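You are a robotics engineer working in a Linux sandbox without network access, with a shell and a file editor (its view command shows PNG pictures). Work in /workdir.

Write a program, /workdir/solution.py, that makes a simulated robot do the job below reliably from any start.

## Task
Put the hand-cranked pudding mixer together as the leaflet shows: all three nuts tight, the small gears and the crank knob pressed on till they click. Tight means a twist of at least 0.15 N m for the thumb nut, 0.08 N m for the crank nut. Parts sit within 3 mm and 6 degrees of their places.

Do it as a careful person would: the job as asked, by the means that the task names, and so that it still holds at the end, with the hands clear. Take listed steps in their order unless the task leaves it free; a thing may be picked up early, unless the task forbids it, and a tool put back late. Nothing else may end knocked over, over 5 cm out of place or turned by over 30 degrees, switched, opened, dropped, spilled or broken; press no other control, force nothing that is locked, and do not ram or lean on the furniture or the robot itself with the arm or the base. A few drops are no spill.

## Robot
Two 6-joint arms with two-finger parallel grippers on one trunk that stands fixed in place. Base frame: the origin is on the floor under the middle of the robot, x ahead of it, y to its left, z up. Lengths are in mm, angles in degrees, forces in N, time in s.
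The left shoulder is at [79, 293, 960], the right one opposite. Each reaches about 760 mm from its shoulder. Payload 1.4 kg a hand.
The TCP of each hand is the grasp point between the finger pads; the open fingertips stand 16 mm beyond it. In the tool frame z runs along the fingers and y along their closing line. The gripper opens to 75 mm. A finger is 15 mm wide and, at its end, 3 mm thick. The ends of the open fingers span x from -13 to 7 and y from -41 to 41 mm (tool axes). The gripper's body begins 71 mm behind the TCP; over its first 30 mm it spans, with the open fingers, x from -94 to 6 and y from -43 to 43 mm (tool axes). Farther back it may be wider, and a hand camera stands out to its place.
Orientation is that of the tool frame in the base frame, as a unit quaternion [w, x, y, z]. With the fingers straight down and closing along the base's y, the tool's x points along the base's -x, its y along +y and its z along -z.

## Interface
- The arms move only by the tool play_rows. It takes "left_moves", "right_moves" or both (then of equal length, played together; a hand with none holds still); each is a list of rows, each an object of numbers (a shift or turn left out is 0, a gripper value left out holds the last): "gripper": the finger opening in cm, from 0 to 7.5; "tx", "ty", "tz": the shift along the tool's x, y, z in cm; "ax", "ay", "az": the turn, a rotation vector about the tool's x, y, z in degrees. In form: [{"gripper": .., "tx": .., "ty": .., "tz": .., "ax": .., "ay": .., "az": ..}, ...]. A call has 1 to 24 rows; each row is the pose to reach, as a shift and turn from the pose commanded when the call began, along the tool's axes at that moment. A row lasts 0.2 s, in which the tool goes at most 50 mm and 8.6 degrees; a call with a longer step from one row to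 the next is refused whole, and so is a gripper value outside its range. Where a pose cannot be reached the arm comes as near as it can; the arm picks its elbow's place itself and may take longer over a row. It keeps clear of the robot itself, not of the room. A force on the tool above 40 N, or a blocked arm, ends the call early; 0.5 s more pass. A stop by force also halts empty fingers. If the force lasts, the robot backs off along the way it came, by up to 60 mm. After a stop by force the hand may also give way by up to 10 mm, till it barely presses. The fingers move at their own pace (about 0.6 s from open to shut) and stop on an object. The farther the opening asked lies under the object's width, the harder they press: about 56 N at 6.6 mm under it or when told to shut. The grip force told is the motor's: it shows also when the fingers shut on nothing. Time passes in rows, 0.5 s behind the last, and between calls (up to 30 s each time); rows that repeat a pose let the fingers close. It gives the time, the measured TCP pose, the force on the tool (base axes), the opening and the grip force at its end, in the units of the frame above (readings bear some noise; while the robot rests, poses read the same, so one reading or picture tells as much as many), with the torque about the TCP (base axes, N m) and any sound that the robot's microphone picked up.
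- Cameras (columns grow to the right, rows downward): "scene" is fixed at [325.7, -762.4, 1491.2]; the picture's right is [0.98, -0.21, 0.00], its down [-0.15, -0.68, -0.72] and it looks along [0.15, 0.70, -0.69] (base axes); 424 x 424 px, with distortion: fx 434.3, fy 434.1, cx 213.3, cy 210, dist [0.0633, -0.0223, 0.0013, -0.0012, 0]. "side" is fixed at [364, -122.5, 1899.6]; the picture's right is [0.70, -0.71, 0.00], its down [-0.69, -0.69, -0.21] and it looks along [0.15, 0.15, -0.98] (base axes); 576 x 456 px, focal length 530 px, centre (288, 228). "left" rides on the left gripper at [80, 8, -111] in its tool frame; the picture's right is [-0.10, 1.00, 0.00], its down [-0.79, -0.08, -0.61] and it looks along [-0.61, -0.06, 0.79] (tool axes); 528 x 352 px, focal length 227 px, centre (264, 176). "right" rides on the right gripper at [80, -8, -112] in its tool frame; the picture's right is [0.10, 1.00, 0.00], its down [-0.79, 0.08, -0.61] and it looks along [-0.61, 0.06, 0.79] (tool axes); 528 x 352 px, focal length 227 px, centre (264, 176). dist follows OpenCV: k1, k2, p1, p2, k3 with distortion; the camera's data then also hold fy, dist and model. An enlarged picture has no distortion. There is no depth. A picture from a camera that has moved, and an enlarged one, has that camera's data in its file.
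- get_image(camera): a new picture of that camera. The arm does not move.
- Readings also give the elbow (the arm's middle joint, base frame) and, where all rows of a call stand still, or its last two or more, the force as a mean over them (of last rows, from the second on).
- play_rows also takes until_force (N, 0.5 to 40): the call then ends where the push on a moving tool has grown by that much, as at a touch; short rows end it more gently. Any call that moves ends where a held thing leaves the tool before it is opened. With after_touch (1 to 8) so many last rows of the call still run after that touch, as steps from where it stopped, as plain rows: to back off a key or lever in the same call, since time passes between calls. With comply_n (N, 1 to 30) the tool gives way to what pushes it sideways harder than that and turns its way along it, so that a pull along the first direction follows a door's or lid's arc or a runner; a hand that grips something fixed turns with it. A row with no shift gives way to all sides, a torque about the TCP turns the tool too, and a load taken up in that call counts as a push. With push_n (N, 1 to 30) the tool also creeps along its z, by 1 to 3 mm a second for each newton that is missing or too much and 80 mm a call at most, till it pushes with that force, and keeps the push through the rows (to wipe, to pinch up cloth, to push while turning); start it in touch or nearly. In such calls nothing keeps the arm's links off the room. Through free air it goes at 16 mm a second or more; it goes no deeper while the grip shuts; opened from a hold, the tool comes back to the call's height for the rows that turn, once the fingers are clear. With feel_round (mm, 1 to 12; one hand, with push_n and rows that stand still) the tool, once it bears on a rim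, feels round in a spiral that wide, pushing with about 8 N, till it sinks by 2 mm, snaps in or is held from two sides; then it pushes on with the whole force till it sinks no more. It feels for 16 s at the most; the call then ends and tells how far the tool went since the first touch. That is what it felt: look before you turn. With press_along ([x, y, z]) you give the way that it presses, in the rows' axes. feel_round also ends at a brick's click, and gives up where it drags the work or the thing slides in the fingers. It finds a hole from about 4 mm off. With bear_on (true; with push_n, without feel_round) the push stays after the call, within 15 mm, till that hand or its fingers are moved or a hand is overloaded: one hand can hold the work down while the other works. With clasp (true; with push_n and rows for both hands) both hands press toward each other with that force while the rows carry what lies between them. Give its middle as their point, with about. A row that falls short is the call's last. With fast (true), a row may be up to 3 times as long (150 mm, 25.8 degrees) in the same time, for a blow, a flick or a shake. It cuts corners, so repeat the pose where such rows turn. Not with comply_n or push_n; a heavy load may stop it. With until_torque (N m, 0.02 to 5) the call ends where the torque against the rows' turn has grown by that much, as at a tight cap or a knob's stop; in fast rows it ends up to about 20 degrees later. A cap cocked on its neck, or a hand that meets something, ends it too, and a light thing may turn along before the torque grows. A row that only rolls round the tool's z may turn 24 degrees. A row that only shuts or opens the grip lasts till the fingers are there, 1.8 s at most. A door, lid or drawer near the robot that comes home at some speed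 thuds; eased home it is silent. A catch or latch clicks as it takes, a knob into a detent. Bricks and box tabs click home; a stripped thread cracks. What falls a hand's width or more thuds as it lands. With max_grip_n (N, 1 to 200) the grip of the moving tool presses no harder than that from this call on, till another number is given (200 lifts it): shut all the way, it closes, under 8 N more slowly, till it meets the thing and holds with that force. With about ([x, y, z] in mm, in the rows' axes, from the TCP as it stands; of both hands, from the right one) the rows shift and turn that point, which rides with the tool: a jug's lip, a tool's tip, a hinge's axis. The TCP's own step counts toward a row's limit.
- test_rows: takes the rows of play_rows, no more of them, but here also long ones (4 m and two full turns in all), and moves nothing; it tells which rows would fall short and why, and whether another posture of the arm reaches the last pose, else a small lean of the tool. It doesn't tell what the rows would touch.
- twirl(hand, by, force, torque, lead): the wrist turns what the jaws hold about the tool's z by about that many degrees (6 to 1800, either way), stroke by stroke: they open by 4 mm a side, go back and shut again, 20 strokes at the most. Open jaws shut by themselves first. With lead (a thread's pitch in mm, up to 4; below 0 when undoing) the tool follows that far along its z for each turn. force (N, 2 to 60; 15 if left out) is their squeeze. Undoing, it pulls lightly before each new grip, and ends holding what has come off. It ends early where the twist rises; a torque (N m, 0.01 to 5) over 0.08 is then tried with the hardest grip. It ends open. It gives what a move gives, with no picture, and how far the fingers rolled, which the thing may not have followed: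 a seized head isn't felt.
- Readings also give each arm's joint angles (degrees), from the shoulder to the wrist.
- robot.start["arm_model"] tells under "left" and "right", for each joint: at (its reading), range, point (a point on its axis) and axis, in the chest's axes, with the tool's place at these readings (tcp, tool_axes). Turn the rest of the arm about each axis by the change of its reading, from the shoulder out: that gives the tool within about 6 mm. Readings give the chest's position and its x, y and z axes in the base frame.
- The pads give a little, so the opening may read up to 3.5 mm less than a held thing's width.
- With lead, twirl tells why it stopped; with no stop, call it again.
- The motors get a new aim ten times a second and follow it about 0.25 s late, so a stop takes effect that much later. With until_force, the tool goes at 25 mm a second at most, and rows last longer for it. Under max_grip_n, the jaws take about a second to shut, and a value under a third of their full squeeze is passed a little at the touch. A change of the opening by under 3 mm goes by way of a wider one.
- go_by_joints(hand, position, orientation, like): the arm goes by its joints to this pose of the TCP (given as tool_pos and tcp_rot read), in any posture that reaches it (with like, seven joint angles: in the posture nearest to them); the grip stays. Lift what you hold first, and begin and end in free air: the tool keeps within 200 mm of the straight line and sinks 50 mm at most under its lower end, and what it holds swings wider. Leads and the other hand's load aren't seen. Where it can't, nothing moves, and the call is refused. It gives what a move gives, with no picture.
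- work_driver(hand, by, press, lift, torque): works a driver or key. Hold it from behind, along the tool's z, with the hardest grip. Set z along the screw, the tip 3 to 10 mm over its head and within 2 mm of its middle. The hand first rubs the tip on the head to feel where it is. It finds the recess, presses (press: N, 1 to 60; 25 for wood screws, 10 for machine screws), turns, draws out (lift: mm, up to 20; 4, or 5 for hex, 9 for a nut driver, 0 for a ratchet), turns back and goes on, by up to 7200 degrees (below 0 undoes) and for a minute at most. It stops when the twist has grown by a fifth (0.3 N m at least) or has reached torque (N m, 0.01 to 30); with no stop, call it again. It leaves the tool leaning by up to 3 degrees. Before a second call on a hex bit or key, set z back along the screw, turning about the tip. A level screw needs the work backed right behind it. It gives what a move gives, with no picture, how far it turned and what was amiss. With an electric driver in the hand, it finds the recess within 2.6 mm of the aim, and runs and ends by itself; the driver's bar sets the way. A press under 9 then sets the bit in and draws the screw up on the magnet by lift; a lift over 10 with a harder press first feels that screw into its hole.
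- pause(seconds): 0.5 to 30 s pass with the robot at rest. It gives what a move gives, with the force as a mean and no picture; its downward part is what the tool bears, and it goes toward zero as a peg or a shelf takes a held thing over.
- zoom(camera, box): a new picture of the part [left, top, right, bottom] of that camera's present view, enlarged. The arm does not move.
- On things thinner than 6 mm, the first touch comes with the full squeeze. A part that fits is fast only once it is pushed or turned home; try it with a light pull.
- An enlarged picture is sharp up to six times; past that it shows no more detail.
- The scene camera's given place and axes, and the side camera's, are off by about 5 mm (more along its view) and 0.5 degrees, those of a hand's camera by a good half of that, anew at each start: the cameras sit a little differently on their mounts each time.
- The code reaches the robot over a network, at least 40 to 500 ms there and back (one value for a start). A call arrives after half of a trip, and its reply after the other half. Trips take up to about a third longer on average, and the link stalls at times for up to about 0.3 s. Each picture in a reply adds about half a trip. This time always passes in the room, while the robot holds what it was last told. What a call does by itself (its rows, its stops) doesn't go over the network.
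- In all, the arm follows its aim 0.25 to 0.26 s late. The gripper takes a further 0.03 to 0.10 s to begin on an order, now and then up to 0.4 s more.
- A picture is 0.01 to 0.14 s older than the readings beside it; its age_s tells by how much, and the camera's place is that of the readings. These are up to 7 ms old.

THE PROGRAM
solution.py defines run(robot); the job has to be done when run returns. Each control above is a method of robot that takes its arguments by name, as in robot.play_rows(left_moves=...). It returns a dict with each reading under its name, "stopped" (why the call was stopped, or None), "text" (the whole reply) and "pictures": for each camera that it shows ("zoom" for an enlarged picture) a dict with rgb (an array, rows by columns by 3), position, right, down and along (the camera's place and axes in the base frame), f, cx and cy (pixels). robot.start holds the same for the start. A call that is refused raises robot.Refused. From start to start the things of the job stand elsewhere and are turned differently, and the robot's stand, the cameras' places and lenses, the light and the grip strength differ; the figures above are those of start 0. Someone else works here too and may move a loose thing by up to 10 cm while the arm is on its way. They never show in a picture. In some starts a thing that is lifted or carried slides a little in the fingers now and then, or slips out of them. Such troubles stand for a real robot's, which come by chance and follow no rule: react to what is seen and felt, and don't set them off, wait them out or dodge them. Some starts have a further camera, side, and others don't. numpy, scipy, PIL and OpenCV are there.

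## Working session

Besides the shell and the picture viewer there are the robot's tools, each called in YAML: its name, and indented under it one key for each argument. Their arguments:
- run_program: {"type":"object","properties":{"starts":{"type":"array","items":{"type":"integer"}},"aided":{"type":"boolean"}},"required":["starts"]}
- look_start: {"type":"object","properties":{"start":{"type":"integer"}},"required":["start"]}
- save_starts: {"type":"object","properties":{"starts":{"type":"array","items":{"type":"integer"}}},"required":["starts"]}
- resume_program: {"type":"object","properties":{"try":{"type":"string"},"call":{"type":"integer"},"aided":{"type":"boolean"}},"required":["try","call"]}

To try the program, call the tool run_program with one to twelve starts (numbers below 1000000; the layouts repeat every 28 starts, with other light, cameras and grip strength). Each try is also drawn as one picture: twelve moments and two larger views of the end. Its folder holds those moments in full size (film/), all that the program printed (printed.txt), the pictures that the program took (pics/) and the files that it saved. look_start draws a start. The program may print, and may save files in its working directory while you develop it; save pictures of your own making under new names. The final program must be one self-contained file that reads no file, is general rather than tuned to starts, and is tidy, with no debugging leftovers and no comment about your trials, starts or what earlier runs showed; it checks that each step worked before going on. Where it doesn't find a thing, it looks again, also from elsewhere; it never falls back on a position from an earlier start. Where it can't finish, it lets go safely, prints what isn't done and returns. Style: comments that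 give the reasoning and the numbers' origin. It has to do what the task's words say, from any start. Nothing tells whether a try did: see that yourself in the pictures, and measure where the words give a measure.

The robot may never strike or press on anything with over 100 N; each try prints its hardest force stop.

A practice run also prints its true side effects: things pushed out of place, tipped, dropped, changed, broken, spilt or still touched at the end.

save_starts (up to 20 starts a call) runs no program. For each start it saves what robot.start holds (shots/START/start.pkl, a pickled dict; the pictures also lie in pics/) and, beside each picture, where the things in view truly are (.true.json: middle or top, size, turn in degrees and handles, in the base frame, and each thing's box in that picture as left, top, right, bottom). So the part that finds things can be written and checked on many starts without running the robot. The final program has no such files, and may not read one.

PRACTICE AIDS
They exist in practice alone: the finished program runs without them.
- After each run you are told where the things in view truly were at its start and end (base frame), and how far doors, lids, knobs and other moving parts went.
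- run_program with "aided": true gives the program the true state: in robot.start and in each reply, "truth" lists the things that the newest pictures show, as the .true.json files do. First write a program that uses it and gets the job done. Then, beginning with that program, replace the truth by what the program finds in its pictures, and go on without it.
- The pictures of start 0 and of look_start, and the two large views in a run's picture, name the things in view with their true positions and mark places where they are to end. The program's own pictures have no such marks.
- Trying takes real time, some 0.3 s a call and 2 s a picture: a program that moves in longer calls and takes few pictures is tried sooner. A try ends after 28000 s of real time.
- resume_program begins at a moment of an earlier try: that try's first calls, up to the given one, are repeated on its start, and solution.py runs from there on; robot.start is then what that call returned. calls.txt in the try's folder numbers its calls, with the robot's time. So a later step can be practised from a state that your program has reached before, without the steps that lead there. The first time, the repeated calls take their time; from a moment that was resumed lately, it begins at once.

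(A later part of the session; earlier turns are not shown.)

```bash
cd /workdir; cat src/10_math.py src/20_shape.py src/25_hand.py src/27_parts.py
```

```text
import copy
import functools
import math

import cv2
import numpy as np
from scipy.optimize import least_squares
from scipy.spatial import ConvexHull
from scipy.spatial.transform import Rotation

# ======================================================================================
# Poses: 4 x 4 matrices, mm and degrees
# ======================================================================================

UP = np.array([0.0, 0.0, 1.0])


def rot(vector):
    """Rotation matrix of a rotation vector in degrees."""
    return cv2.Rodrigues(np.radians(np.asarray(vector, float)))[0]


def rot_vector(R):
    return np.degrees(Rotation.from_matrix(R[:3, :3]).as_rotvec())


def pose(place=(0, 0, 0), R=None):
    T = np.eye(4)
    T[:3, 3] = place
    if R is not None:
        T[:3, :3] = R
    return T


def upright(place, yaw=0.0):
    return pose(place, rot([0, 0, yaw]))


def inv(T):
    return pose(-T[:3, :3].T @ T[:3, 3], T[:3, :3].T)


def apply(T, points):
    return np.asarray(points, float) @ T[:3, :3].T + T[:3, 3]


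def shifted(T, shift):
    return pose(T[:3, 3] + shift, T[:3, :3])


def nudged(T, step):
    """T shifted by step[:3] and turned about its own origin by step[3:] (outer axes)."""
    return pose(T[:3, 3] + step[:3], rot(step[3:]) @ T[:3, :3])


def gap(A, B):
    """The step for which nudged(B, step) is A."""
    return np.r_[A[:3, 3] - B[:3, 3], rot_vector(A[:3, :3] @ B[:3, :3].T)]


def yaw_of(T):
    return math.degrees(math.atan2(T[1, 0], T[0, 0]))


def lean_of(T):
    return math.degrees(math.acos(np.clip(T[2, 2], -1, 1)))


def wrap(angle, period=360.0):
    return (angle + period / 2) % period - period / 2


def heading(angle):
    return np.array([math.cos(math.radians(angle)), math.sin(math.radians(angle)), 0.0])


def norm(vector):
    return float(np.linalg.norm(vector))


def unit(vectors):
    return vectors / (np.linalg.norm(vectors, axis=-1, keepdims=True) + 1e-12)


# ======================================================================================
# Shapes: the edges that a thing shows, and the convex solids with which it hides edges
# ======================================================================================

def ring(radius, count=24, at=(0, 0), start=0.0):
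    angles = np.radians(start) + np.arange(count) * 2 * math.pi / count
    return np.c_[np.cos(angles), np.sin(angles)] * radius + at


def cog(count, *corners):
    """Outline with `count` teeth, each made of corners (radius, degrees from the tooth's middle)."""
    return np.array([radius * heading(k * 360 / count + angle)[:2] for k in range(count) for radius, angle in corners])


def box(x0, x1, y0, y1):
    return np.array([[x0, y0], [x1, y0], [x1, y1], [x0, y1]], float)


def at_height(outline, z):
    return np.c_[outline, np.full(len(outline), z)]


class Shape:
    """Origin: the middle of the foot; z up. `pitch` is the spacing of the edge samples."""

    SKIN = 0.25     # solids are shrunk by this, so that they don't hide their own edges

    def __init__(self, pitch=1.0):
        self.pitch = pitch
        self.points, self.tangents, self.weights = np.zeros((0, 3)), np.zeros((0, 3)), np.zeros(0)
        self.rods = []          # round bodies: their outline depends on the view
        self.shoulders = []     # rounded top edges: likewise
        self.solids = []        # (planes, middle, radius)
        self.hulls = []         # the corners of each convex piece that the hand must keep clear of
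        self.corners = np.zeros((0, 3))

    def _add(self, points, tangents, weight):
        self.points = np.r_[self.points, points]
        self.tangents = np.r_[self.tangents, np.broadcast_to(unit(tangents), points.shape)]
        self.weights = np.r_[self.weights, np.full(len(points), weight)]

    def _steps(self, length, least=1, pitch=None):
        count = max(least, round(length / (pitch or self.pitch)))
        return (np.arange(count)[:, None] + 0.5) / count

    def line(self, a, b, weight=1.0):
        a, b = np.array(a, float), np.array(b, float)
        self._add(a + self._steps(norm(b - a)) * (b - a), b - a, weight)

    def loop(self, outline, z, weight=1.0):
        corners = at_height(outline, z)
        for a, b in zip(corners, np.roll(corners, -1, 0)):
            self.line(a, b, weight)

    def circle(self, radius, z, at=(0, 0), weight=1.0, arc=(0, 360)):
        span = math.radians(arc[1] - arc[0])
        angles = math.radians(arc[0]) + span * self._steps(span * radius, 16)[:, 0]
        c, s = np.cos(angles), np.sin(angles)
        self._add(at_height(np.c_[c, s] * radius + at, z), np.c_[-s, c, 0 * c], weight)

    def solid(self, corners):
        planes = np.unique(ConvexHull(corners).equations.round(5), axis=0)
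        planes[:, 3] += self.SKIN
        middle = (corners.min(0) + corners.max(0)) / 2
        self.solids.append((planes, middle, np.linalg.norm(corners - middle, axis=1).max()))
        self.bulk(corners)

    def bulk(self, corners):
        """A convex piece that is in the hand's way, but hides nothing."""
        self.hulls.append(corners)
        self.corners = np.r_[self.corners, corners]

    def prism(self, outline, z0, z1, top=1.0, foot=0.5, side=0.5, filled=True):
        """An outline drawn upward; the numbers weigh its edges (0 leaves them out)."""
        for z, weight in ((z1, top), (z0, foot)):
            if weight:
                self.loop(outline, z, weight)
        for corner in outline if side else ():
            self.line([*corner, z0], [*corner, z1], side)
        if filled:
            self.solid(np.r_[at_height(outline, z0), at_height(outline, z1)])

    def cone(self, r0, z0, r1, z1, at=(0, 0), top=1.0, foot=0.5, side=1.0, filled=True):
        for radius, z, weight in ((r1, z1, top), (r0, z0, foot)):
            if weight:
                self.circle(radius, z, at, weight)
        if side:
            self.rod([*at, z0], r0, [*at, z1], r1, side)
        if filled:
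            count = 32 if r0 > 10 else 16
            self.solid(np.r_[at_height(ring(r0, count, at), z0), at_height(ring(r1, count, at), z1)])

    def rod(self, a, ra, b, rb, weight=1.0):
        self.rods.append((np.array(a, float), ra, np.array(b, float), rb, weight))

    def shoulder(self, radius, z, rounding, at=(0, 0)):
        """The rounded edge of an upright round body with its top at z."""
        self.shoulders.append((np.array([*at, z - rounding]), radius - rounding, rounding))
        self.cone(radius, z - rounding, radius - 0.6 * rounding, z, at, top=0, foot=0, side=0)

    def edges(self, eye):
        """Points, tangents and weights of all edges as seen from `eye` (own frame)."""
        points, tangents, weights = [self.points], [self.tangents], [self.weights]
        for a, ra, b, rb, weight in self.rods:
            length = norm(b - a)
            axis = (b - a) / length
            along = (eye - a) @ axis
            toward = eye - a - along * axis
            cosine = (ra + (rb - ra) * along / length) / (norm(toward) + 1e-9)
            if abs(cosine) > 0.95:      # seen end-on, it has no straight outline
                continue
            toward = unit(toward)
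            steps = self._steps(length, 3)
            for sine in np.array([1, -1]) * math.sqrt(1 - cosine ** 2):
                out = cosine * toward + sine * np.cross(axis, toward)
                p, q = a + ra * out, b + rb * out
                points.append(p + steps * (q - p))
                tangents.append(np.tile(unit(q - p), (len(steps), 1)))
                weights.append(np.full(len(steps), weight))
        for middle, radius, rounding in self.shoulders:
            sight = unit(middle - eye)
            angles = math.atan2(sight[1], sight[0]) + (self._steps(3 * (radius + rounding), 8) - 0.5) * math.pi
            out = np.c_[np.cos(angles), np.sin(angles), 0 * angles]
            normals = unit(abs(sight[2]) * out + (out @ sight)[:, None] * UP)      # at right angles to the sight
            points.append(middle + radius * out + rounding * normals)
            tangents.append(np.cross(normals, sight))
            weights.append(np.ones(len(out)))
        return np.concatenate(points), unit(np.concatenate(tangents)), np.concatenate(weights)

    def hides(self, eye, points, grow=0.0):
        """Which of the points lie behind or in the solids, seen from `eye` (own frame)."""
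        hidden = np.zeros(len(points), bool)
        rays = points - eye
        lengths = np.linalg.norm(rays, axis=1)
        for planes, middle, radius in self.solids:
            nearest = np.clip(rays @ (middle - eye) / lengths ** 2, 0, 1)
            miss = np.linalg.norm(rays * nearest[:, None] - (middle - eye), axis=1)
            near = np.flatnonzero(~hidden & (miss < radius + 2 * grow))
            if len(near):
                rate = rays[near] @ planes[:, :3].T + 1e-9
                cross = (grow - planes[:, 3] - planes[:, :3] @ eye) / rate
                enter = np.where(rate < 0, cross, 0).max(1)
                leave = np.where(rate > 0, cross, 1).min(1)
                hidden[near] = np.maximum(enter, 0) < np.minimum(leave, 1)
        return hidden


class Group:
    """Several (shape, pose) members that are fitted as one."""

    pitch = 1.5

    def __init__(self, members):
        self.members = members

    def edges(self, eye):
        parts = []
        for shape, T in self.members:
            points, tangents, weights = shape.edges(apply(inv(T), eye))
            parts.append((apply(T, points), tangents @ T[:3, :3].T, weights))
        return tuple(map(np.concatenate, zip(*parts)))

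    def hides(self, eye, points, grow=0.0):
        return np.any([shape.hides(apply(inv(T), eye), apply(inv(T), points), grow) for shape, T in self.members], 0)


def finger_shape(opening, edges=True):
    """Both fingers and the gripper's body in the tool frame, as measured in the hand cameras."""
    shape = Shape()
    # (z, thickness) of a finger's outer edge on the camera's side; (z, x) of its far edge.
    outer = ((14.5, 2.97), (8, 4.11), (0, 5.49), (-8, 6.86), (-13, 7.93), (-30, 14.92), (-47, 21.91))
    far = ((14, -3.7), (8, -10.8), (2, -17.7), (-4, -22.7), (-10, -27.7), (-18, -34.2), (-26, -40.5),
           (-34, -47.6))
    for side in (-1, 1):
        def at(x, out, z):
            return [x, side * (opening / 2 + out), z]

        if edges:
            front = [at(5.8 + 0.0106 * (16 - z), thick, z) for z, thick in outer]
            back = [at(x, 0.045 * (16 - z) - 0.39, z) for z, x in far]
            for chain in (front, back) if opening > 35 else (front,):
                for a, b in zip(chain, chain[1:]):
                    shape.line(a, b)
            shape.line(at(5.3, 0.6, 16), at(5.3, 1.8, 16), 6)
        else:
            cuts = [[at(x, out, z) for x, out in ((6.3, -0.3), (6.3, thick), (end, inner), (end, inner + 3))]
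                    for z, thick, end, inner in ((16.3, 2.8, -3, -0.3), (0, 5.6, -20, 0), (-12, 7.7, -30, 0.5),
                                                 (-50, 23.5, -62, 2), (-70, 24, -90, 2))]
            for a, b in zip(cuts, cuts[1:]):
                shape.solid(np.array(a + b))
    if not edges:
        shape.prism(box(-94, 2, -45, 45), -180, -66, top=0, foot=0, side=0)
    return shape


def lattice(low, high, pitch):
    """Points on the faces of a box."""
    axes = [np.linspace(a, b, max(2, math.ceil((b - a) / pitch) + 1)) for a, b in zip(low, high)]
    points = np.stack(np.meshgrid(*axes), -1).reshape(-1, 3)
    return points[((points == low) | (points == high)).any(1)]


@functools.lru_cache(None)
def hand_points(opening, side):
    """Points all over a hand (tool frame), to be kept clear of things."""
    parts = []
    for z in np.r_[16:-30:-3.5, -30:-75:-8]:
        far = np.interp(-z, [-16, -2, 18, 34, 55, 70], [-3, -18, -34, -48, -75, -92])
        thick = np.interp(-z, [-16, 13, 47, 70], [2.8, 8, 22, 24])
        for x in np.linspace(far, 6.3, math.ceil((6.3 - far) / (4 if z > -30 else 9)) + 1):
            parts += [[[x, way * (opening / 2 + out), z] for out in (0, thick / 2, thick) for way in (-1, 1)]]
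    parts += [lattice([-94, -48, -101], [6, 48, -71], 10), lattice([-100, -32, -200], [-12, 32, -101], 14),
              lattice([-12, -5, -128], [80, 5, -117], 8) + [0, 4 * side, 0],      # the camera's stalk
              lattice([-12, -12, -24], [12, 12, 0], 6) @ rot([0, -37.6, 0]).T + [80, 8 * side, -112]]
    return np.concatenate(parts)


# ======================================================================================
# The parts, measured in close pictures (mm). Each stands on z = 0; x is its long axis.
# ======================================================================================

TABLE = 720.0       # height of the table's top; the calibration ties each arm to it
# How far from the mixer's middle the studs, the beaters, the cover's pins and the crank's pin are.
STUD, SOCKET, PIN, THROW = 111.0, 36.0, 65.0, 50.3


def bowl_shape():
    shape = Shape(2.5)
    shape.cone(77.9, 6.4, 95.5, 90, filled=False)
    shape.circle(91.8, 90)
    shape.circle(74.3, 7.2)
    rings = [at_height(ring(radius, 32), z) for radius, z in ((77.9, 6.4), (95.5, 90), (75.8, 7.2), (92.8, 90))]
    for k in range(32):
        shape.solid(np.concatenate([points[[k - 1, k]] for points in rings]))
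    shape.prism(ring(76, 32), 0, 7.2, top=0, foot=0, side=0)
    shape.pitch = 1.2
    for way in (-1, 1):
        socket, stud = (way * SOCKET, 0), (way * STUD, 0)
        shape.cone(8.9, 7.2, 8.9, 27.1, socket, foot=0.3)
        shape.circle(5.6, 27.1, socket)
        shape.prism(box(way * 93.6, way * 125.7, -18.8, 18.8), 82.1, 89.3, top=0, foot=0, side=0)
        for z in (82.1, 89.3):
            shape.line([way * 125.7, -17, z], [way * 125.7, 17, z], 0.5)
            for y in (-18.8, 18.8):
                shape.line([way * 95.6, y, z], [way * 123.7, y, z], 0.5)
        shape.cone(3.8, 89.3, 3.8, 111, stud, top=0, foot=0)
        shape.circle(2.9, 112, stud, 0.5)
    return shape


def small_gear_shape():
    shape = Shape(0.7)
    teeth = cog(12, (10.9, -12), (13.45, -4), (13.45, 4), (10.9, 12))
    shape.prism(teeth, 0, 12, foot=0.3, side=0, filled=False)
    shape.cone(10.9, 0, 10.9, 12, top=0, foot=0, side=0)
    for tooth in teeth.reshape(12, 4, 2):
        shape.prism(tooth, 0, 12, top=0, foot=0, side=0)
        for corner in tooth[1:3]:
            shape.line([*corner, 0], [*corner, 12], 0.2)
    shape.cone(7.8, 12, 7.8, 16.2, top=0.3)
    shape.shoulder(7.8, 17, 0.8)
    return shape


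def large_gear_shape():
    shape = Shape(0.9)
    teeth = cog(24, (23, 1.5), (25.5, 5.5), (25.5, 9.5), (23, 13.5))
    shape.prism(teeth, 0, 12, foot=0.3, side=0, filled=False)
    shape.cone(23.7, 0, 23.7, 12, top=0, foot=0, side=0)
    shape.rod([0, 0, 0], 25.4, [0, 0, 12], 25.4)
    shape.cone(10, 12, 10, 24.5, top=0.5, foot=1)
    shape.prism(ring(9.3, 6, start=30), 24.5, 32.7, side=1)
    shape.loop(ring(7.85, 6, start=30), 34)
    shape.circle(4.2, 34, weight=2)
    return shape


def nut_shape(radius, height, bore):
    shape = Shape(0.6)
    flutes = cog(18, (1.021 * radius, 0), (0.979 * radius, 10))
    shape.prism(flutes, 3, height, foot=0.7, side=0, filled=False)
    for corner in flutes[::2]:
        shape.line([*corner, 3], [*corner, height], 0.15)
    shape.cone(0.99 * radius, 3, 0.99 * radius, height, top=0, foot=0, side=0)
    shape.circle(bore, height, weight=2)
    shape.cone(0.7 * radius, 0, 0.7 * radius, 3, top=0, foot=0, side=0)
    return shape


def knob_shape():
    shape = Shape(0.7)
    shape.cone(9, 0, 9, 15, top=0, foot=1)
    shape.cone(9, 15, 12, 22, top=0.5)
    shape.cone(12, 22, 12, 31.2, top=0, foot=0)
    shape.shoulder(12, 36, 4.8)
    return shape


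def beater_shape():
    shape = Shape(1.2)
    shape.cone(4, 0, 4, 88, top=0)
    shape.cone(3, 90, 3, 101.3, top=0, foot=0)
    shape.cone(3, 101.3, 1.5, 104, foot=0)
    for k in range(4):
        bends = [out * heading(45 + 90 * k) + z * UP
                 for out, z in ((4, 23.4), (25.1, 27.9), (28.2, 47.6), (16.2, 65.9), (4, 70.9))]
        for a, b in zip(bends, bends[1:]):
            shape.rod(a, 1.35, b, 1.35, 0.6)
    shape.bulk(np.r_[at_height(ring(29), 26), at_height(ring(29), 50)])
    shape.bulk(np.r_[at_height(ring(22), 50), at_height(ring(22), 70)])
    return shape


def bridge_shape():
    shape = Shape(1.5)
    shape.prism(box(-126, 126, -28, 28), 0, 8)
    shape.pitch = 0.8
    for way in (-1, 1):
        shape.circle(4.3, 8, (way * STUD, 0))
        shape.circle(4.2, 8, (way * SOCKET, 0))
        shape.cone(2.9, 8, 2.9, 20, (way * PIN, 0), top=0.5, foot=0.3, side=0.5)
    shape.cone(4, 8, 4, 42.5, top=0.3, foot=0.3, side=0.6)
    shape.cone(3, 42.5, 3, 53.5, top=0.6, foot=0)
    return shape


def cover_shape():
    shape = Shape(1.2)
    shape.prism(box(-55.6, 55.6, -29.5, 29.5), 0, 23)
    shape.circle(10.8, 23)
    for way in (-1, 1):
        shape.prism(box(way * 55.6, way * 73, -9, 9), 0, 4.6)
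        shape.circle(3.75, 4.6, (way * PIN, 0))
    return shape


def crank_shape():
    shape = Shape(0.8)
    shape.cone(14.6, 0, 14.6, 8.5, top=0)
    shape.circle(14.6, 8.5, arc=(32, 328))
    shape.loop(ring(9.65, 6, start=30), 8.5, 1.5)
    shape.prism(box(12.5, 59, -7.5, 7.5), 0, 7.8, top=0, foot=0, side=0)
    for z, weight in ((7.8, 1), (0, 0.5)):
        corners = at_height(box(12.5, 59, -7.5, 7.5), z)
        for a, b in zip(corners, corners[1:]):
            shape.line(a, b, weight)
    shape.cone(4, 7.8, 4, 21.5, (THROW, 0), top=0)
    shape.circle(3.1, 22.8, (THROW, 0))
    return shape


def lid_shape():
    """Its origin is the middle of its arc, which comes to lie over the middle of the bowl."""
    def segment(radius, y, count):
        angles = np.linspace(math.asin(y / radius), math.pi - math.asin(y / radius), count)
        return np.c_[np.cos(angles), np.sin(angles)] * radius

    shape = Shape(1.5)
    shape.prism(segment(98.2, 30.3, 33), 5.5, 8.1, side=0)
    shape.prism(segment(91, 33.4, 17), 0, 5.5, top=0, side=0)
    shape.pitch = 0.8
    shape.cone(7.8, 8.1, 7.8, 17.3, (0, 60), top=0, foot=1)
    shape.cone(9.8, 17.3, 9.8, 25, (0, 60), top=0, foot=1)
    shape.shoulder(9.8, 27.8, 2.8, (0, 60))
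    return shape


def tray_shape(holders=()):
    def outline(inset):
        return np.concatenate([ring(13 - inset, 16, (x * 124.5, y * 137), 90 * k)[:5]
                               for k, (x, y) in enumerate(((1, 1), (-1, 1), (-1, -1), (1, -1)))])

    shape = Shape(4)
    outer, inner = outline(0), outline(6)
    shape.prism(outer, 0, 11, foot=1, side=0, filled=False)
    shape.loop(inner, 11, 0.5)
    shape.prism(inner, 0, 4, top=0, foot=0, side=0)
    for k in range(len(outer)):
        shape.bulk(np.r_[at_height(outer[[k - 1, k]], 12), at_height(inner[[k - 1, k]], 12)])
    shape.pitch = 1
    for at in holders:
        shape.cone(9, 4, 9, 24, at)
        shape.circle(5.4, 24, at)
    return shape


def evenly(outline, pitch):
    """Points along a closed outline, at most `pitch` apart."""
    return np.concatenate([np.linspace(a, b, math.ceil(norm(b - a) / pitch), endpoint=False)
                           for a, b in zip(outline, np.roll(outline, -1, 0))])


def underside(corners):
    """A grid of points all over the foot of a convex piece."""
    outline = cv2.convexHull(corners[:, :2].astype(np.float32))
    xs, ys = (np.arange(low + 2, high, 8.0) for low, high in zip(corners.min(0)[:2], corners.max(0)[:2]))
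    inside = [(x, y) for x in xs for y in ys if cv2.pointPolygonTest(outline, (x, y), False) > 0]
    return at_height(np.reshape(inside, (-1, 2)), corners[:, 2].min())


ANY = range(0, 360, 15)
ALONG = (0, 180)


class Kind:
    """A kind of thing, and how it is held.

    period: the turn after which it looks the same (0 if round); spins: those after which it fits
    the same; handles: for each, the lowest point that the fingertips reach on the upright line
    through it, its width, and the hand's headings that fit. All but the first are makeshifts."""

    def __init__(self, name, shape, count=1, period=360, spins=ANY, handles=()):
        self.name, self.shape, self.count, self.period = name, shape, count, period
        self.spins, self.handles = spins, handles
        self.height = shape.corners[:, 2].max()
        self.rim = at_height(evenly(cv2.convexHull(shape.corners[:, :2].astype(np.float32))[:, 0], 12), 0)
        self.points = np.concatenate([shape.corners] + [underside(corners) for corners in shape.hulls])


BOWL = Kind("bowl", bowl_shape(), period=180)
LID_TRAY = Kind("lid tray", tray_shape(), period=180)
GEAR_TRAY = Kind("gear tray", tray_shape([(-10, 92.5), (82.5, 92.5)]))
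BEATER = Kind("beater", beater_shape(), 2, 90, ANY, [((0, 0, 77), 8, ANY)])
BRIDGE = Kind("bridge", bridge_shape(), 1, 180, ALONG, [((0, 0, 24), 8, ANY)])
THUMB_NUT = Kind("thumb nut", nut_shape(14, 15, 4.27), 2, 20, ANY, [((0, 0, 3.5), 28, ANY), ((0, 0, 9.2), 28, ANY)])
SMALL_GEAR = Kind("small gear", small_gear_shape(), 2, 30, ANY, [((0, 0, 3), 23, ANY), ((0, 0, 7), 23, ANY)])
LARGE_GEAR = Kind("large gear", large_gear_shape(), 1, 60, range(0, 360, 60), [((0, 0, 15), 20, ANY)])
COVER = Kind("cover", cover_shape(), 1, 180, ALONG, [((0, 0, 8), 59, ALONG), ((0, 0, 14), 59, ALONG),
                                                     ((30, 0, 14), 59, ALONG), ((-30, 0, 14), 59, ALONG)])
CRANK = Kind("crank arm", crank_shape(), 1, 360, ALONG, [((29, 0, 2), 15, ALONG), ((THROW, 0, 11), 8, ANY)])
CRANK_NUT = Kind("crank nut", nut_shape(12, 13, 3.23), 1, 20, ANY, [((0, 0, 3.5), 24, ANY), ((0, 0, 9.2), 24, ANY)])
KNOB = Kind("crank knob", knob_shape(), 1, 0, ANY, [((0, 0, 19), 24, ANY)])
LID = Kind("splash lid", lid_shape(), 2, 360, (0,), [((0, 60, 13), 20, ANY)])
PARTS = (BEATER, BRIDGE, THUMB_NUT, SMALL_GEAR, LARGE_GEAR, COVER, CRANK, CRANK_NUT, KNOB, LID)


class Thing:
    def __init__(self, kind, T):
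        self.kind, self.shape, self.T = kind, kind.shape, T
```

```bash
cd /workdir; cat src/30_view.py src/40_kin.py src/50_arm.py
```

```text
# ======================================================================================
# Pictures, and fitting shapes to their edges
# ======================================================================================

def sample(image, pixels):
    grid = np.asarray(pixels, np.float32).reshape(len(pixels), -1, 2)
    values = cv2.remap(image, grid, None, cv2.INTER_LINEAR, borderMode=cv2.BORDER_REPLICATE)
    return values.reshape(np.shape(pixels)[:-1] + image.shape[2:])


class View:
    """A picture with the pose T of its camera (x right, y down, z along the view)."""

    def __init__(self, picture, T=None, cover=()):
        self.rgb = np.asarray(picture["rgb"])
        self.size = np.array(self.rgb.shape[1::-1])
        self.f = float(picture["f"])
        self.centre = np.array([picture["cx"], picture["cy"]]) - 0.5     # pixel middles
        if picture.get("dist") is not None:
            lens = np.array([[self.f, 0, self.centre[0]], [0, self.f, self.centre[1]], [0, 0, 1]])
            self.rgb = cv2.undistort(self.rgb, lens, np.array(picture["dist"], float))
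        self.told = camera_pose(picture)
        self.T = self.told if T is None else T
        self.cover = list(cover)        # (shape, pose in the camera's frame): the own hand
        self._blurred = {}

    @property
    def eye(self):
        return self.T[:3, 3]

    def moved(self, T):
        """The same picture, taken as from another pose, with nothing known to hide it."""
        view = copy.copy(self)
        view.T, view.cover = T, []
        return view

    def frame(self, points, margin):
        """A box to enlarge that holds the points; six times is the most that gains detail."""
        pixels = self.pixels(points)
        low, high = pixels.min(0), pixels.max(0)
        share = ((high - low + 2 * margin * self.scale(np.mean(points, 0))) / self.size).max()
        size = np.round(self.size * np.clip(share, 1 / 6, 1))
        corner = np.clip(np.round((low + high - size) / 2), 0, self.size - size)
        return np.r_[corner, corner + size].astype(int).tolist()

    def local(self, points):
        return (points - self.eye) @ self.T[:3, :3]

    def pixels(self, points):
        local = self.local(np.asarray(points, float))
        return self.f * local[..., :2] / np.maximum(local[..., 2:], 1.0) + self.centre

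    def rays(self, pixels):
        flat = (np.asarray(pixels, float) - self.centre) / self.f
        return np.concatenate([flat, np.ones_like(flat[..., :1])], -1) @ self.T[:3, :3].T

    def on_plane(self, pixels, z):
        rays = self.rays(pixels)
        return self.eye + rays * (z - self.eye[2]) / np.minimum(rays[..., 2:], -1e-3)

    def scale(self, point):
        """Pixels to the mm at that point."""
        return self.f / max(self.local(np.asarray(point, float))[2], 40.0)

    def shows(self, points, things=(), margin=3):
        """Which points are in the picture and not behind the hand or the (shape, pose) things."""
        pixels = self.pixels(points)
        shown = ((pixels > margin) & (pixels < self.size - 1 - margin)).all(1)
        shown &= self.local(points)[:, 2] > 20
        blockers = [(shape, self.T @ T, 1.2) for shape, T in self.cover]
        for shape, T, grow in blockers + [(shape, T, 0.0) for shape, T in things]:
            back = inv(T)
            shown[shown] = ~shape.hides(apply(back, self.eye), apply(back, points[shown]), grow)
        return shown

    def blurred(self, sigma):
        if sigma not in self._blurred:
            self._blurred[sigma] = cv2.GaussianBlur(self.rgb.astype(np.float32), (0, 0), sigma)
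        return self._blurred[sigma]

    def grain(self, sigma):
        """Edge strength times (cos, sin) of twice the edge's angle, spread by `sigma` pixels.

        Clutter averages out to nothing in such a map, while an outline adds up."""
        if ("grain", sigma) not in self._blurred:
            image = self.blurred(0.8)
            gx, gy = (cv2.Sobel(image, cv2.CV_32F, *d, scale=0.25) for d in ((1, 0), (0, 1)))
            level = (image.mean(2) + 25) ** 2
            parts = np.dstack([(gx * gx - gy * gy).sum(2), 2 * (gx * gy).sum(2)]) / level[..., None]
            parts /= np.linalg.norm(parts, axis=2, keepdims=True) + 0.15 ** 2
            self._blurred["grain", sigma] = cv2.GaussianBlur(parts, (0, 0), sigma) * math.hypot(1, sigma / 1.4)
        return self._blurred["grain", sigma]

    def agreement(self, edges, poses, blur, most=160):
        """For each pose: how well the picture's grain follows the edges (own frame), within `blur` mm."""
        if len(edges[0]) < 8 or not len(poses):
            return np.zeros(len(poses))
        some = np.linspace(0, len(edges[0]) - 1, min(most, len(edges[0]))).astype(int)
        points, tangents, weights = (part[some].astype(np.float32) for part in edges)
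        local = (inv(self.T) @ poses).astype(np.float32)
        x, y, z = (local[:, k, :3] @ points.T + local[:, k, 3:] for k in range(3))
        dx, dy, dz = (local[:, k, :3] @ tangents.T for k in range(3))
        z = np.maximum(z, 20)
        x, y = x / z, y / z
        dx, dy = dx - x * dz, dy - y * dz
        u, v = (np.float32(self.f) * part + np.float32(mid) for part, mid in zip((x, y), self.centre))
        image = self.grain(max(1, round(blur * self.f / float(np.median(z[:, 0])))))
        grain = np.concatenate([cv2.remap(image, u[k:k + 30000], v[k:k + 30000], cv2.INTER_LINEAR)
                                for k in range(0, len(u), 30000)])      # remap's limit is 32767 rows
        match = (grain[..., 0] * (dy * dy - dx * dx) - grain[..., 1] * 2 * dx * dy) / (dx * dx + dy * dy + 1e-9)
        return np.minimum(match, 1) @ weights / weights.sum()

    def outline(self, shape, T, things=()):
        """The shape's visible edge samples (own frame): points, tangents, weights."""
        points, tangents, weights = shape.edges(apply(inv(T), self.eye))
        shown = self.shows(apply(T, points), [(shape, T), *things])
        return points[shown], tangents[shown], weights[shown]

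    def across(self, points, tangents):
        """Pixels of edge points, and unit vectors across the edge there."""
        pixels = self.pixels(points)
        along = unit(self.pixels(points + 0.1 * tangents) - pixels)
        return pixels, np.stack([-along[..., 1], along[..., 0]], -1)

    def steps_near(self, pixels, normals, reach, keep=4):
        """The strongest colour steps within `reach` pixels across each edge sample.

        Returns their offsets in pixels and their strengths (0 to 1). Strength is contrast
        relative to the brightness there, so that shade and sunlight count alike."""
        stride = max(1, round(reach / 14))
        offsets = np.arange(-math.ceil(reach / stride) - 2, math.ceil(reach / stride) + 3) * stride
        line = pixels[:, None] + offsets[:, None] * normals[:, None]
        along = np.stack([normals[:, 1], -normals[:, 0]], 1)[:, None] * 1.5 * stride
        image = self.blurred(0.7 * stride)
        before, middle, after = (sample(image, line + k * along) for k in (-1, 0, 1))
        profile = (before + middle + after) / 3
        slope = np.linalg.norm(profile[:, 2:] - profile[:, :-2], axis=2)
        askew = np.linalg.norm(after - before, axis=2)[:, 1:-1] / 1.5
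        contrast = np.maximum(slope - askew, 0) / (profile[:, 1:-1].mean(2) + 25)
        left, peak, right = slope[:, :-2], slope[:, 1:-1], slope[:, 2:]
        strength = contrast[:, 1:-1] ** 2 / (contrast[:, 1:-1] ** 2 + 0.12 ** 2)
        strength *= (peak >= left) & (peak > right)
        place = offsets[2:-2] + stride * (right - left) / (2 * np.maximum(2 * peak - left - right, 1e-3))
        best = np.argsort(-strength, 1)[:, :keep]
        return np.take_along_axis(place, best, 1), np.take_along_axis(strength, best, 1)


def camera_pose(picture):
    axes = np.c_[picture["right"], picture["down"], picture["along"]]
    return pose(picture["position"], Rotation.from_matrix(axes).as_matrix())


class Fit:
    """A fitted pose T, the share `score` of its visible edges that the pictures bear out,
    their length `seen` in mm, and the information matrix `info` (mm, degrees) of T."""

    def __init__(self, T, score=0.0, seen=0.0, info=None):
        self.T, self.score, self.seen = T, score, seen
        self.info = np.zeros((6, 6)) if info is None else info


def edge_terms(view, shape, T, things, reach):
    """For the visible samples: how each moves across its edge per step of T (pixels), the
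    picture's steps near it, their strengths, the sample's weight, and pixels to the mm."""
    points, tangents, weights = view.outline(shape, T, things)
    if len(points) < 4:
        return None
    points = apply(T, points)
    pixels, normals = view.across(points, tangents @ T[:3, :3].T)
    local = view.local(points)
    scale = view.f / local[:, 2]
    sway = np.c_[normals, -(normals * local[:, :2]).sum(1) / local[:, 2]] * scale[:, None]
    sway = sway @ view.T[:3, :3].T
    rows = np.c_[sway, np.radians(np.cross(points - T[:3, 3], sway))]
    offsets, strengths = view.steps_near(pixels, normals, max(3.0, reach * np.median(scale)))
    return rows, offsets, strengths, weights, scale


def fit(views, shape, T, spread, things=(), reach=2.0, anchor=None):
    """Draw the shape from pose T onto the edges in the views.

    `spread` holds six standard deviations (or their covariance) round `anchor` (T if left
    out); `reach` is how far in mm the edges may lie from where T puts them."""
    spread = np.asarray(spread, float)
    prior = np.linalg.inv(spread) if spread.ndim == 2 else np.diag(spread ** -2.0)
    anchor = T if anchor is None else anchor
    reaches = [reach]
    while reaches[-1] > 0.7:
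        reaches.append(reaches[-1] / 2.2)
    for reach in reaches + reaches[-1:]:
        terms = [t for t in (edge_terms(v, shape, T, things, reach) for v in views) if t]
        if not terms:
            return Fit(T)
        rows, offsets, strengths, weights, scale = map(np.concatenate, zip(*terms))
        step, pull = np.zeros(6), gap(anchor, T)
        for width in (0.6, 0.5, 0.4, 0.3, 0.3, 0.3):
            # Each sample is shared among its steps by their nearness; 0.15 stands for "none".
            sigma = np.maximum(width * reach * scale, 0.7)
            miss = offsets - (rows @ step)[:, None]
            like = strengths * np.exp(-0.5 * (miss / sigma[:, None]) ** 2)
            share = like / (like.sum(1, keepdims=True) + 0.15) * (weights / sigma ** 2)[:, None]
            info = rows.T @ (rows * share.sum(1)[:, None])
            step = np.linalg.solve(info + prior, rows.T @ (share * offsets).sum(1) + prior @ pull)
        T = nudged(T, step)
    miss = (offsets - (rows @ step)[:, None]) / np.maximum(0.3 * scale, 0.9)[:, None]
    borne = (strengths * np.exp(-0.5 * miss ** 2)).max(1)
    return Fit(T, float(borne @ weights / weights.sum()), weights.sum() * shape.pitch, info)


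def poses_at(xs, ys, zs, yaws):
    """Upright poses on a grid."""
    x, y, z, yaw = (part.ravel() for part in np.meshgrid(xs, ys, zs, np.radians(yaws)))
    poses = np.tile(np.eye(4), (len(x), 1, 1))
    poses[:, :3, 3] = np.c_[x, y, z]
    poses[:, 0, 0], poses[:, 1, 0] = np.cos(yaw), np.sin(yaw)
    poses[:, 1, 1], poses[:, 0, 1] = np.cos(yaw), -np.sin(yaw)
    return poses


def peaks(poses, scores, count, apart):
    """The best poses that lie at least `apart` mm from each other, with their scores."""
    found, scores = [], scores.copy()
    while len(found) < count and len(scores) and scores.max() > 0:
        best = scores.argmax()
        found.append((poses[best], scores[best]))
        scores[np.linalg.norm(poses[:, :3, 3] - poses[best, :3, 3], axis=1) < apart] = 0
    return found


# ======================================================================================
# The arm's geometry
# ======================================================================================

DOWN = np.diag([-1.0, 1.0, -1.0])


def facing(yaw, tilt=0.0):
    """Tool axes: fingers down, camera behind them as seen along `yaw`, tipped forward by `tilt`."""
    return rot([0, 0, yaw]) @ rot([0, -tilt, 0]) @ DOWN


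class Linkage:
    """Kinematics of one arm. Joints: base yaw, three pitches, wrist yaw and roll, with the
    signs of the right arm; the lengths are those of robot.start["arm_model"]."""

    UPPER, FORE, BEND = 264.0, math.hypot(245, 60), math.degrees(math.atan2(60, 245))
    HUB, WRIST, HAND, ASIDE = 20.0, 74.0, 166.3, 44.0
    # The joints' ranges; the elbow is kept from quite straight, where it could not be steered.
    LOW, HIGH = np.array([-148, -88, 19, -88, 2, -118.0]), np.array([148, 118, 175, 88, 178, 118.0])
    # The kg of each link that each joint bears: guesses, since the calibration scales the sag.
    BORNE = np.triu(np.tile([1.4, 1.0, 0.45, 0.4, 0.7], (6, 1)), -1)

    def __init__(self, base):
        self.base = np.array(base, float)

    def chain(self, q):
        """The tool's pose, and a point on each joint's axis with that axis."""
        out, side = heading(q[0]), heading(q[0] + 90)

        def pitched(angle):
            return math.sin(math.radians(angle)) * out + math.cos(math.radians(angle)) * UP

        shoulder = self.base + self.HUB * out
        elbow = shoulder + self.UPPER * pitched(q[1])
        wrist = elbow + self.FORE * pitched(q[1] + q[2] - self.BEND)
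        neck, across = pitched(q[1:4].sum()), pitched(q[1:4].sum() + 90)
        z = math.sin(math.radians(q[4])) * neck - math.cos(math.radians(q[4])) * side
        x = math.cos(math.radians(q[5])) * across + math.sin(math.radians(q[5])) * np.cross(z, across)
        knuckle = wrist + self.WRIST * neck
        T = pose(knuckle + self.HAND * z + self.ASIDE * x, np.c_[x, np.cross(z, x), z])
        return T, np.array([self.base, shoulder, elbow, wrist, knuckle, knuckle]), \
            np.array([UP, side, side, side, -across, z])

    def allows(self, q, spare):
        return bool((q > self.LOW + spare).all() and (q < self.HIGH - spare).all())

    def joints(self, T, nearest=False):
        """Joint angles for a tool pose; beyond the stretched arm None, or the nearest."""
        x, z = T[:3, 0], T[:3, 2]
        knuckle = T[:3, 3] - self.HAND * z - self.ASIDE * x - self.base
        yaw = math.degrees(math.atan2(knuckle[1], knuckle[0]))
        out, side = heading(yaw), heading(yaw + 90)
        neck = unit(z - (z @ side) * side)
        pitch = math.degrees(math.atan2(neck @ out, neck[2])) % 360
        across = np.cross(side, neck)
        wrist = knuckle - self.WRIST * neck - self.HUB * out
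        cosine = (wrist @ wrist - self.UPPER ** 2 - self.FORE ** 2) / (2 * self.UPPER * self.FORE)
        if abs(cosine) > 1 and not nearest:
            return None
        cosine = np.clip(cosine, -1, 1)
        bend = math.acos(cosine)
        shoulder = math.degrees(math.atan2(wrist @ out, wrist[2])
                                - math.atan2(self.FORE * math.sin(bend), self.UPPER + self.FORE * cosine))
        elbow = math.degrees(bend) + self.BEND
        return np.array([yaw, shoulder, elbow, pitch - shoulder - elbow,
                         math.degrees(math.acos(np.clip(-z @ side, -1, 1))),
                         math.degrees(math.atan2(x @ np.cross(z, across), x @ across))])

    def weight(self, q):
        """Gravity's torque on each joint in N m."""
        T, points, axes = self.chain(q)
        places = [(points[1] + points[2]) / 2, (points[2] + points[3]) / 2, points[4],
                  points[5] + 35 * axes[5], apply(T, [-self.ASIDE, 0, -95])]
        moments = self.BORNE @ places - self.BORNE.sum(1)[:, None] * points
        return 0.00981 * (moments[:, 0] * axes[:, 1] - moments[:, 1] * axes[:, 0])


# ======================================================================================
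# An arm: where it truly is by its readings, its moves and its camera
# ======================================================================================

class Trouble(Exception):
    """A step did not go as it should."""


def between(A, B, pace):
    """Even steps from pose A to pose B, each of at most `pace` mm and 7.4 degrees: the 24 rows of
    a call then stay under half a turn."""
    step = gap(B, A)
    count = max(1, math.ceil(max(norm(step[:3]) / pace, norm(step[3:]) / 7.4)))
    return [nudged(A, step * (k + 1) / count) for k in range(count)]


class Arm:
    """Poses are true ones in the table's frame, unless they are called `read` or `aim`."""

    # What lies between readings and truth: shift (mm) and tilt of the arm's base, the joints'
    # offsets, their sag per N m of gravity, a turn of the tool (degrees). The first row is the
    # usual value on this type of arm, the second how much it varies.
    USUAL = np.array([0, 0, 0, 0, -0.8, 0, 0, 0, 0, 0, 0, 0, 0, 0.03, 0.02, 0.3, 0.85, 0, 0, 0, 0.0])
    VARIES = np.array([12, 6, 5, 0.3, 0.35, 0.01, 0.7, 0.7, 1, 3, 2.5, 3.5, 0.01, 0.02, 0.08, 0.12, 0.3, 0.01,
                       0.15, 0.1, 0.01])
    PLAY = np.array([0.11, 0.05, 0.04, 0.04, 0.06, 0.06])       # slack in the joints, degrees

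    def __init__(self, robot, name):
        self.robot, self.name = robot, name
        model, chest = robot.start["arm_model"][name], np.round(robot.start["chest position"])
        self.linkage = Linkage(chest + [*model["point"][0][:2], model["point"][1][2]])
        self.side = 1 if name == "left" else -1
        self.errors = self.USUAL.copy()
        self.take(robot.start)
        self.aim, self.lag, self.tries, self.adrift = self.read, np.zeros(6), 0, False
        self.told_mounts = [inv(self.read) @ camera_pose(robot.start["pictures"][name])]
        self.mount = self.told_mount = self.told_mounts[0]      # the camera in the tool's frame
        self.camera = View(robot.start["pictures"][name])
        self.held, self.hold = None, None       # the thing in the fingers, and its pose there

    def take(self, reply):
        w, x, y, z = reply[self.name + "_tcp_rot"]
        self.read = pose(reply[self.name + "_tool_pos"], Rotation.from_quat([x, y, z, w]).as_matrix())
        self.opening = reply[self.name + "_grip_width"]
        self.force = np.array(reply[self.name + "_contact_force"], float)
        self.reply = reply

    def call(self, control, **arguments):
        self.take(getattr(self.robot, control)(**arguments))
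        return self.reply

    # ---- readings and truth ----

    def base_error(self):
        return nudged(pose(self.linkage.base), self.errors[:6]) @ pose(-self.linkage.base)

    def model(self, q, point=None):
        """The true pose at the joint readings q. Given a point that rides with the tool, also
        how it shifts and turns with each of the errors."""
        weight = self.linkage.weight(q)
        T, points, axes = self.linkage.chain(q + self.errors[6:12] + self.errors[12:18] * weight)
        B = self.base_error()
        T = B @ T @ pose(R=rot(self.errors[18:]))
        if point is None:
            return T
        points = np.r_[[B[:3] @ [*self.linkage.base, 1]] * 3, apply(B, points), [T[:3, 3]] * 3]
        axes = np.r_[np.eye(3), axes @ B[:3, :3].T, T[:3, :3].T]
        turns = np.c_[np.radians(np.cross(axes, point - points)), axes].T
        return T, np.c_[np.eye(6)[:, :3], turns[:, :9], turns[:, 3:9] * weight, turns[:, 9:]]

    def truly(self, read):
        return self.model(self.linkage.joints(read, nearest=True))

    @property
    def T(self):
        return self.truly(self.read)

    def joints_for(self, T, spare=2.0):
        """The joint readings at which the tool is truly at T; None if it can't get there."""
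        q = self.linkage.joints(inv(self.base_error()) @ T @ pose(R=rot(-self.errors[18:])))
        if q is None:
            return None
        read = q - self.errors[6:12] - self.errors[12:18] * self.linkage.weight(q)
        return read if self.linkage.allows(q, spare) and self.linkage.allows(read, spare) else None

    def reading_for(self, T):
        q = self.joints_for(T, spare=0.0)
        if q is None:
            raise Trouble(f"the {self.name} arm can't reach {T[:3, 3].round()}")
        return self.linkage.chain(q)[0]

    # ---- moves ----

    def play(self, aims, opening=None, **options):
        """Play poses (as read) as rows. Returns why the robot stopped early, if it did."""
        for first in range(0, len(aims), 24):
            rows = []
            for aim in aims[first:first + 24]:
                step = inv(self.aim) @ aim
                numbers = np.r_[step[:3, 3] / 10, rot_vector(step)].round(4).tolist()
                rows.append(dict(zip(("tx", "ty", "tz", "ax", "ay", "az"), numbers)))
                if opening is not None:
                    rows[-1]["gripper"] = float(opening) / 10
            reply = self.call("play_rows", **{self.name + "_moves": rows}, **options)
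            stopped = reply["stopped"]
            if "as far as the arm can" in reply["text"] or norm(gap(aim, self.read)[:3]) > 45:
                stopped = stopped or "a row fell short"
            # After a stop, or when the robot has steered by itself, only the reading tells the aim.
            self.aim = aim
            if stopped or "push_n" in options:
                self.aim, self.lag, self.tries, self.adrift = self.read, np.zeros(6), 0, True
            if stopped:
                return stopped
        return None

    def settle(self):
        """In free air the tool rests on its aim, which a load at the last stop may have hidden."""
        if self.adrift:
            self.aim, self.lag, self.tries, self.adrift = self.read, np.zeros(6), 0, False

    def line(self, aim, pace=30.0):
        """Rows from the present aim straight to another, `pace` mm or 7.4 degrees at a time."""
        return between(self.aim, aim, pace)

    def follow(self, legs, opening=None, paces=(25, 44, 25)):
        """Go along lists of joint readings, waiting a row after each so as not to cut the corner."""
        self.settle()
        aims, self.lag, self.tries = [self.aim], np.zeros(6), 0
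        for leg, pace in zip(legs, paces):
            poses = [self.linkage.chain(q)[0] for q in leg]
            if len(between(poses[0], poses[-1], 1.0)) > 1 or leg is legs[-1]:
                for T, after in zip(poses, poses[1:] + [None]):
                    if after is None or len(between(aims[-1], after, pace)) > 1:
                        aims += between(aims[-1], T, pace)
                aims.append(aims[-1])
        stopped = self.play(aims[1:], opening)
        if stopped:
            raise Trouble(f"the {self.name} arm was stopped on its way: {stopped}")

    def aim_for(self, T):
        return nudged(self.reading_for(T), -self.lag)

    def move(self, T, pace=30.0, opening=None, **options):
        return self.play(self.line(self.aim_for(T), pace), opening, **options)

    def approach(self, T, times=1, away=np.zeros(3)):
        """Come down on pose T from just above and aside.

        Friction and play leave the tool a few millimetres off its aim, but always by the same
        `lag`, give or take half a millimetre, when it comes the same way. So each try improves
        the mean of that lag, and the move may go on straight down without a swerve."""
        self.settle()
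        aside = unit(np.cross(UP, T[:3, 3] - self.linkage.base))
        aside = away + (aside if aside @ away >= 0 else -aside)
        for _ in range(times):
            aim = self.aim_for(T)
            via = shifted(aim, 5 * UP + 2.5 * aside)
            stopped = self.play(self.line(via, 12) + [via, shifted(aim, 2.5 * UP), aim])
            if stopped:
                raise Trouble(f"the {self.name} arm was stopped: {stopped}")
            self.tries += 1
            self.lag = self.lag + (gap(self.read, aim) - self.lag) / min(self.tries, 4)

    def rest(self, seconds=0.5):
        self.call("pause", seconds=seconds)

    # ---- the camera ----

    def cover(self):
        """What rides with the camera and hides its view."""
        back = inv(self.mount)
        hand = [(finger_shape(self.opening, edges=False), back)]
        return hand + ([(self.held.shape, back @ self.hold)] if self.held else [])

    def picture(self, points=None, margin=0.0):
        """A view of the hand camera; given points, enlarged round them with `margin` mm to spare."""
        if points is None:
            picture = self.robot.get_image(camera=self.name)["pictures"][self.name]
        else:
            self.camera.T = self.T @ self.mount
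            box = self.camera.frame(points, margin)
            picture = self.robot.zoom(camera=self.name, box=box)["pictures"]["zoom"]
        # The arm creeps after a move, and the picture's own data tell where to.
        self.told_camera = camera_pose(picture)
        self.read = self.told_camera @ inv(self.told_mount)
        return View(picture, self.T @ self.mount, self.cover())

    def compare_mount(self):
        """Straight after a picture at rest: learn where the readings put the camera on the tool."""
        self.rest()
        self.told_mounts.append(inv(self.read) @ self.told_camera)
        steps = [gap(T, self.told_mounts[0]) for T in self.told_mounts]
        self.told_mount = nudged(self.told_mounts[0], np.median(steps, 0))

    def find_mount(self, views):
        """The camera sits some millimetres off its told place; the open fingers show by how much."""
        views = [view.moved(self.told_mount) for view in views]
        fingers, spread = finger_shape(self.opening), [3, 3, 3.5, 0.25, 0.25, 0.25]
        fits = [fit(views, fingers, pose([x, y, 0]), spread, reach=3, anchor=np.eye(4))
                for x in (-4, 0, 4) for y in (-4, 0, 4)]
        best = max(fits, key=lambda found: found.score)
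        self.mount = inv(best.T) @ self.told_mount
        return best.score


def calibrate(arms, sightings, T):
    """Fit the arms' errors, and the pose T of one upright thing, to sightings of that thing.

    A sighting is (arm, joint readings, the thing's pose in the camera's frame, its covariance
    there). Returns the thing's pose and how many standard deviations each sighting is off."""
    size = len(Arm.USUAL)
    weights = np.ones(len(sightings))
    for _ in range(6):
        H = np.diag(np.r_[np.tile(Arm.VARIES ** -2, len(arms)), 1e-4, 1e-4, 1e-4])
        b = H @ np.r_[np.concatenate([Arm.USUAL - arm.errors for arm in arms]), 0, 0, 0]
        misfits = []
        for (arm, q, seen, covariance), weight in zip(sightings, weights):
            tool, rates = arm.model(q, T[:3, 3])
            camera = tool @ arm.mount
            turn, slack = np.kron(np.eye(2), camera[:3, :3]), rates[:, 6:12] * Arm.PLAY
            info = np.linalg.inv(turn @ covariance @ turn.T + slack @ slack.T)
            J = np.zeros((6, len(b)))
            J[:, arms.index(arm) * size:][:, :size] = rates
            J[:, -3:] = -np.eye(6)[:, [0, 1, 5]]
            miss = gap(T, camera @ seen)
            H += weight * J.T @ info @ J
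            b += weight * J.T @ info @ miss
            misfits.append(math.sqrt(miss @ info @ miss / 6))
        step = np.linalg.solve(H, b)
        for k, arm in enumerate(arms):
            arm.errors = arm.errors + step[k * size:][:size]
        T = nudged(T, np.r_[step[-3:-1], 0, 0, 0, step[-1]])
        if norm(step) < 3:      # once it has closed in, let outliers count less
            weights = 1 / (1 + (np.array(misfits) / 2.5) ** 2)
    return T, misfits
```

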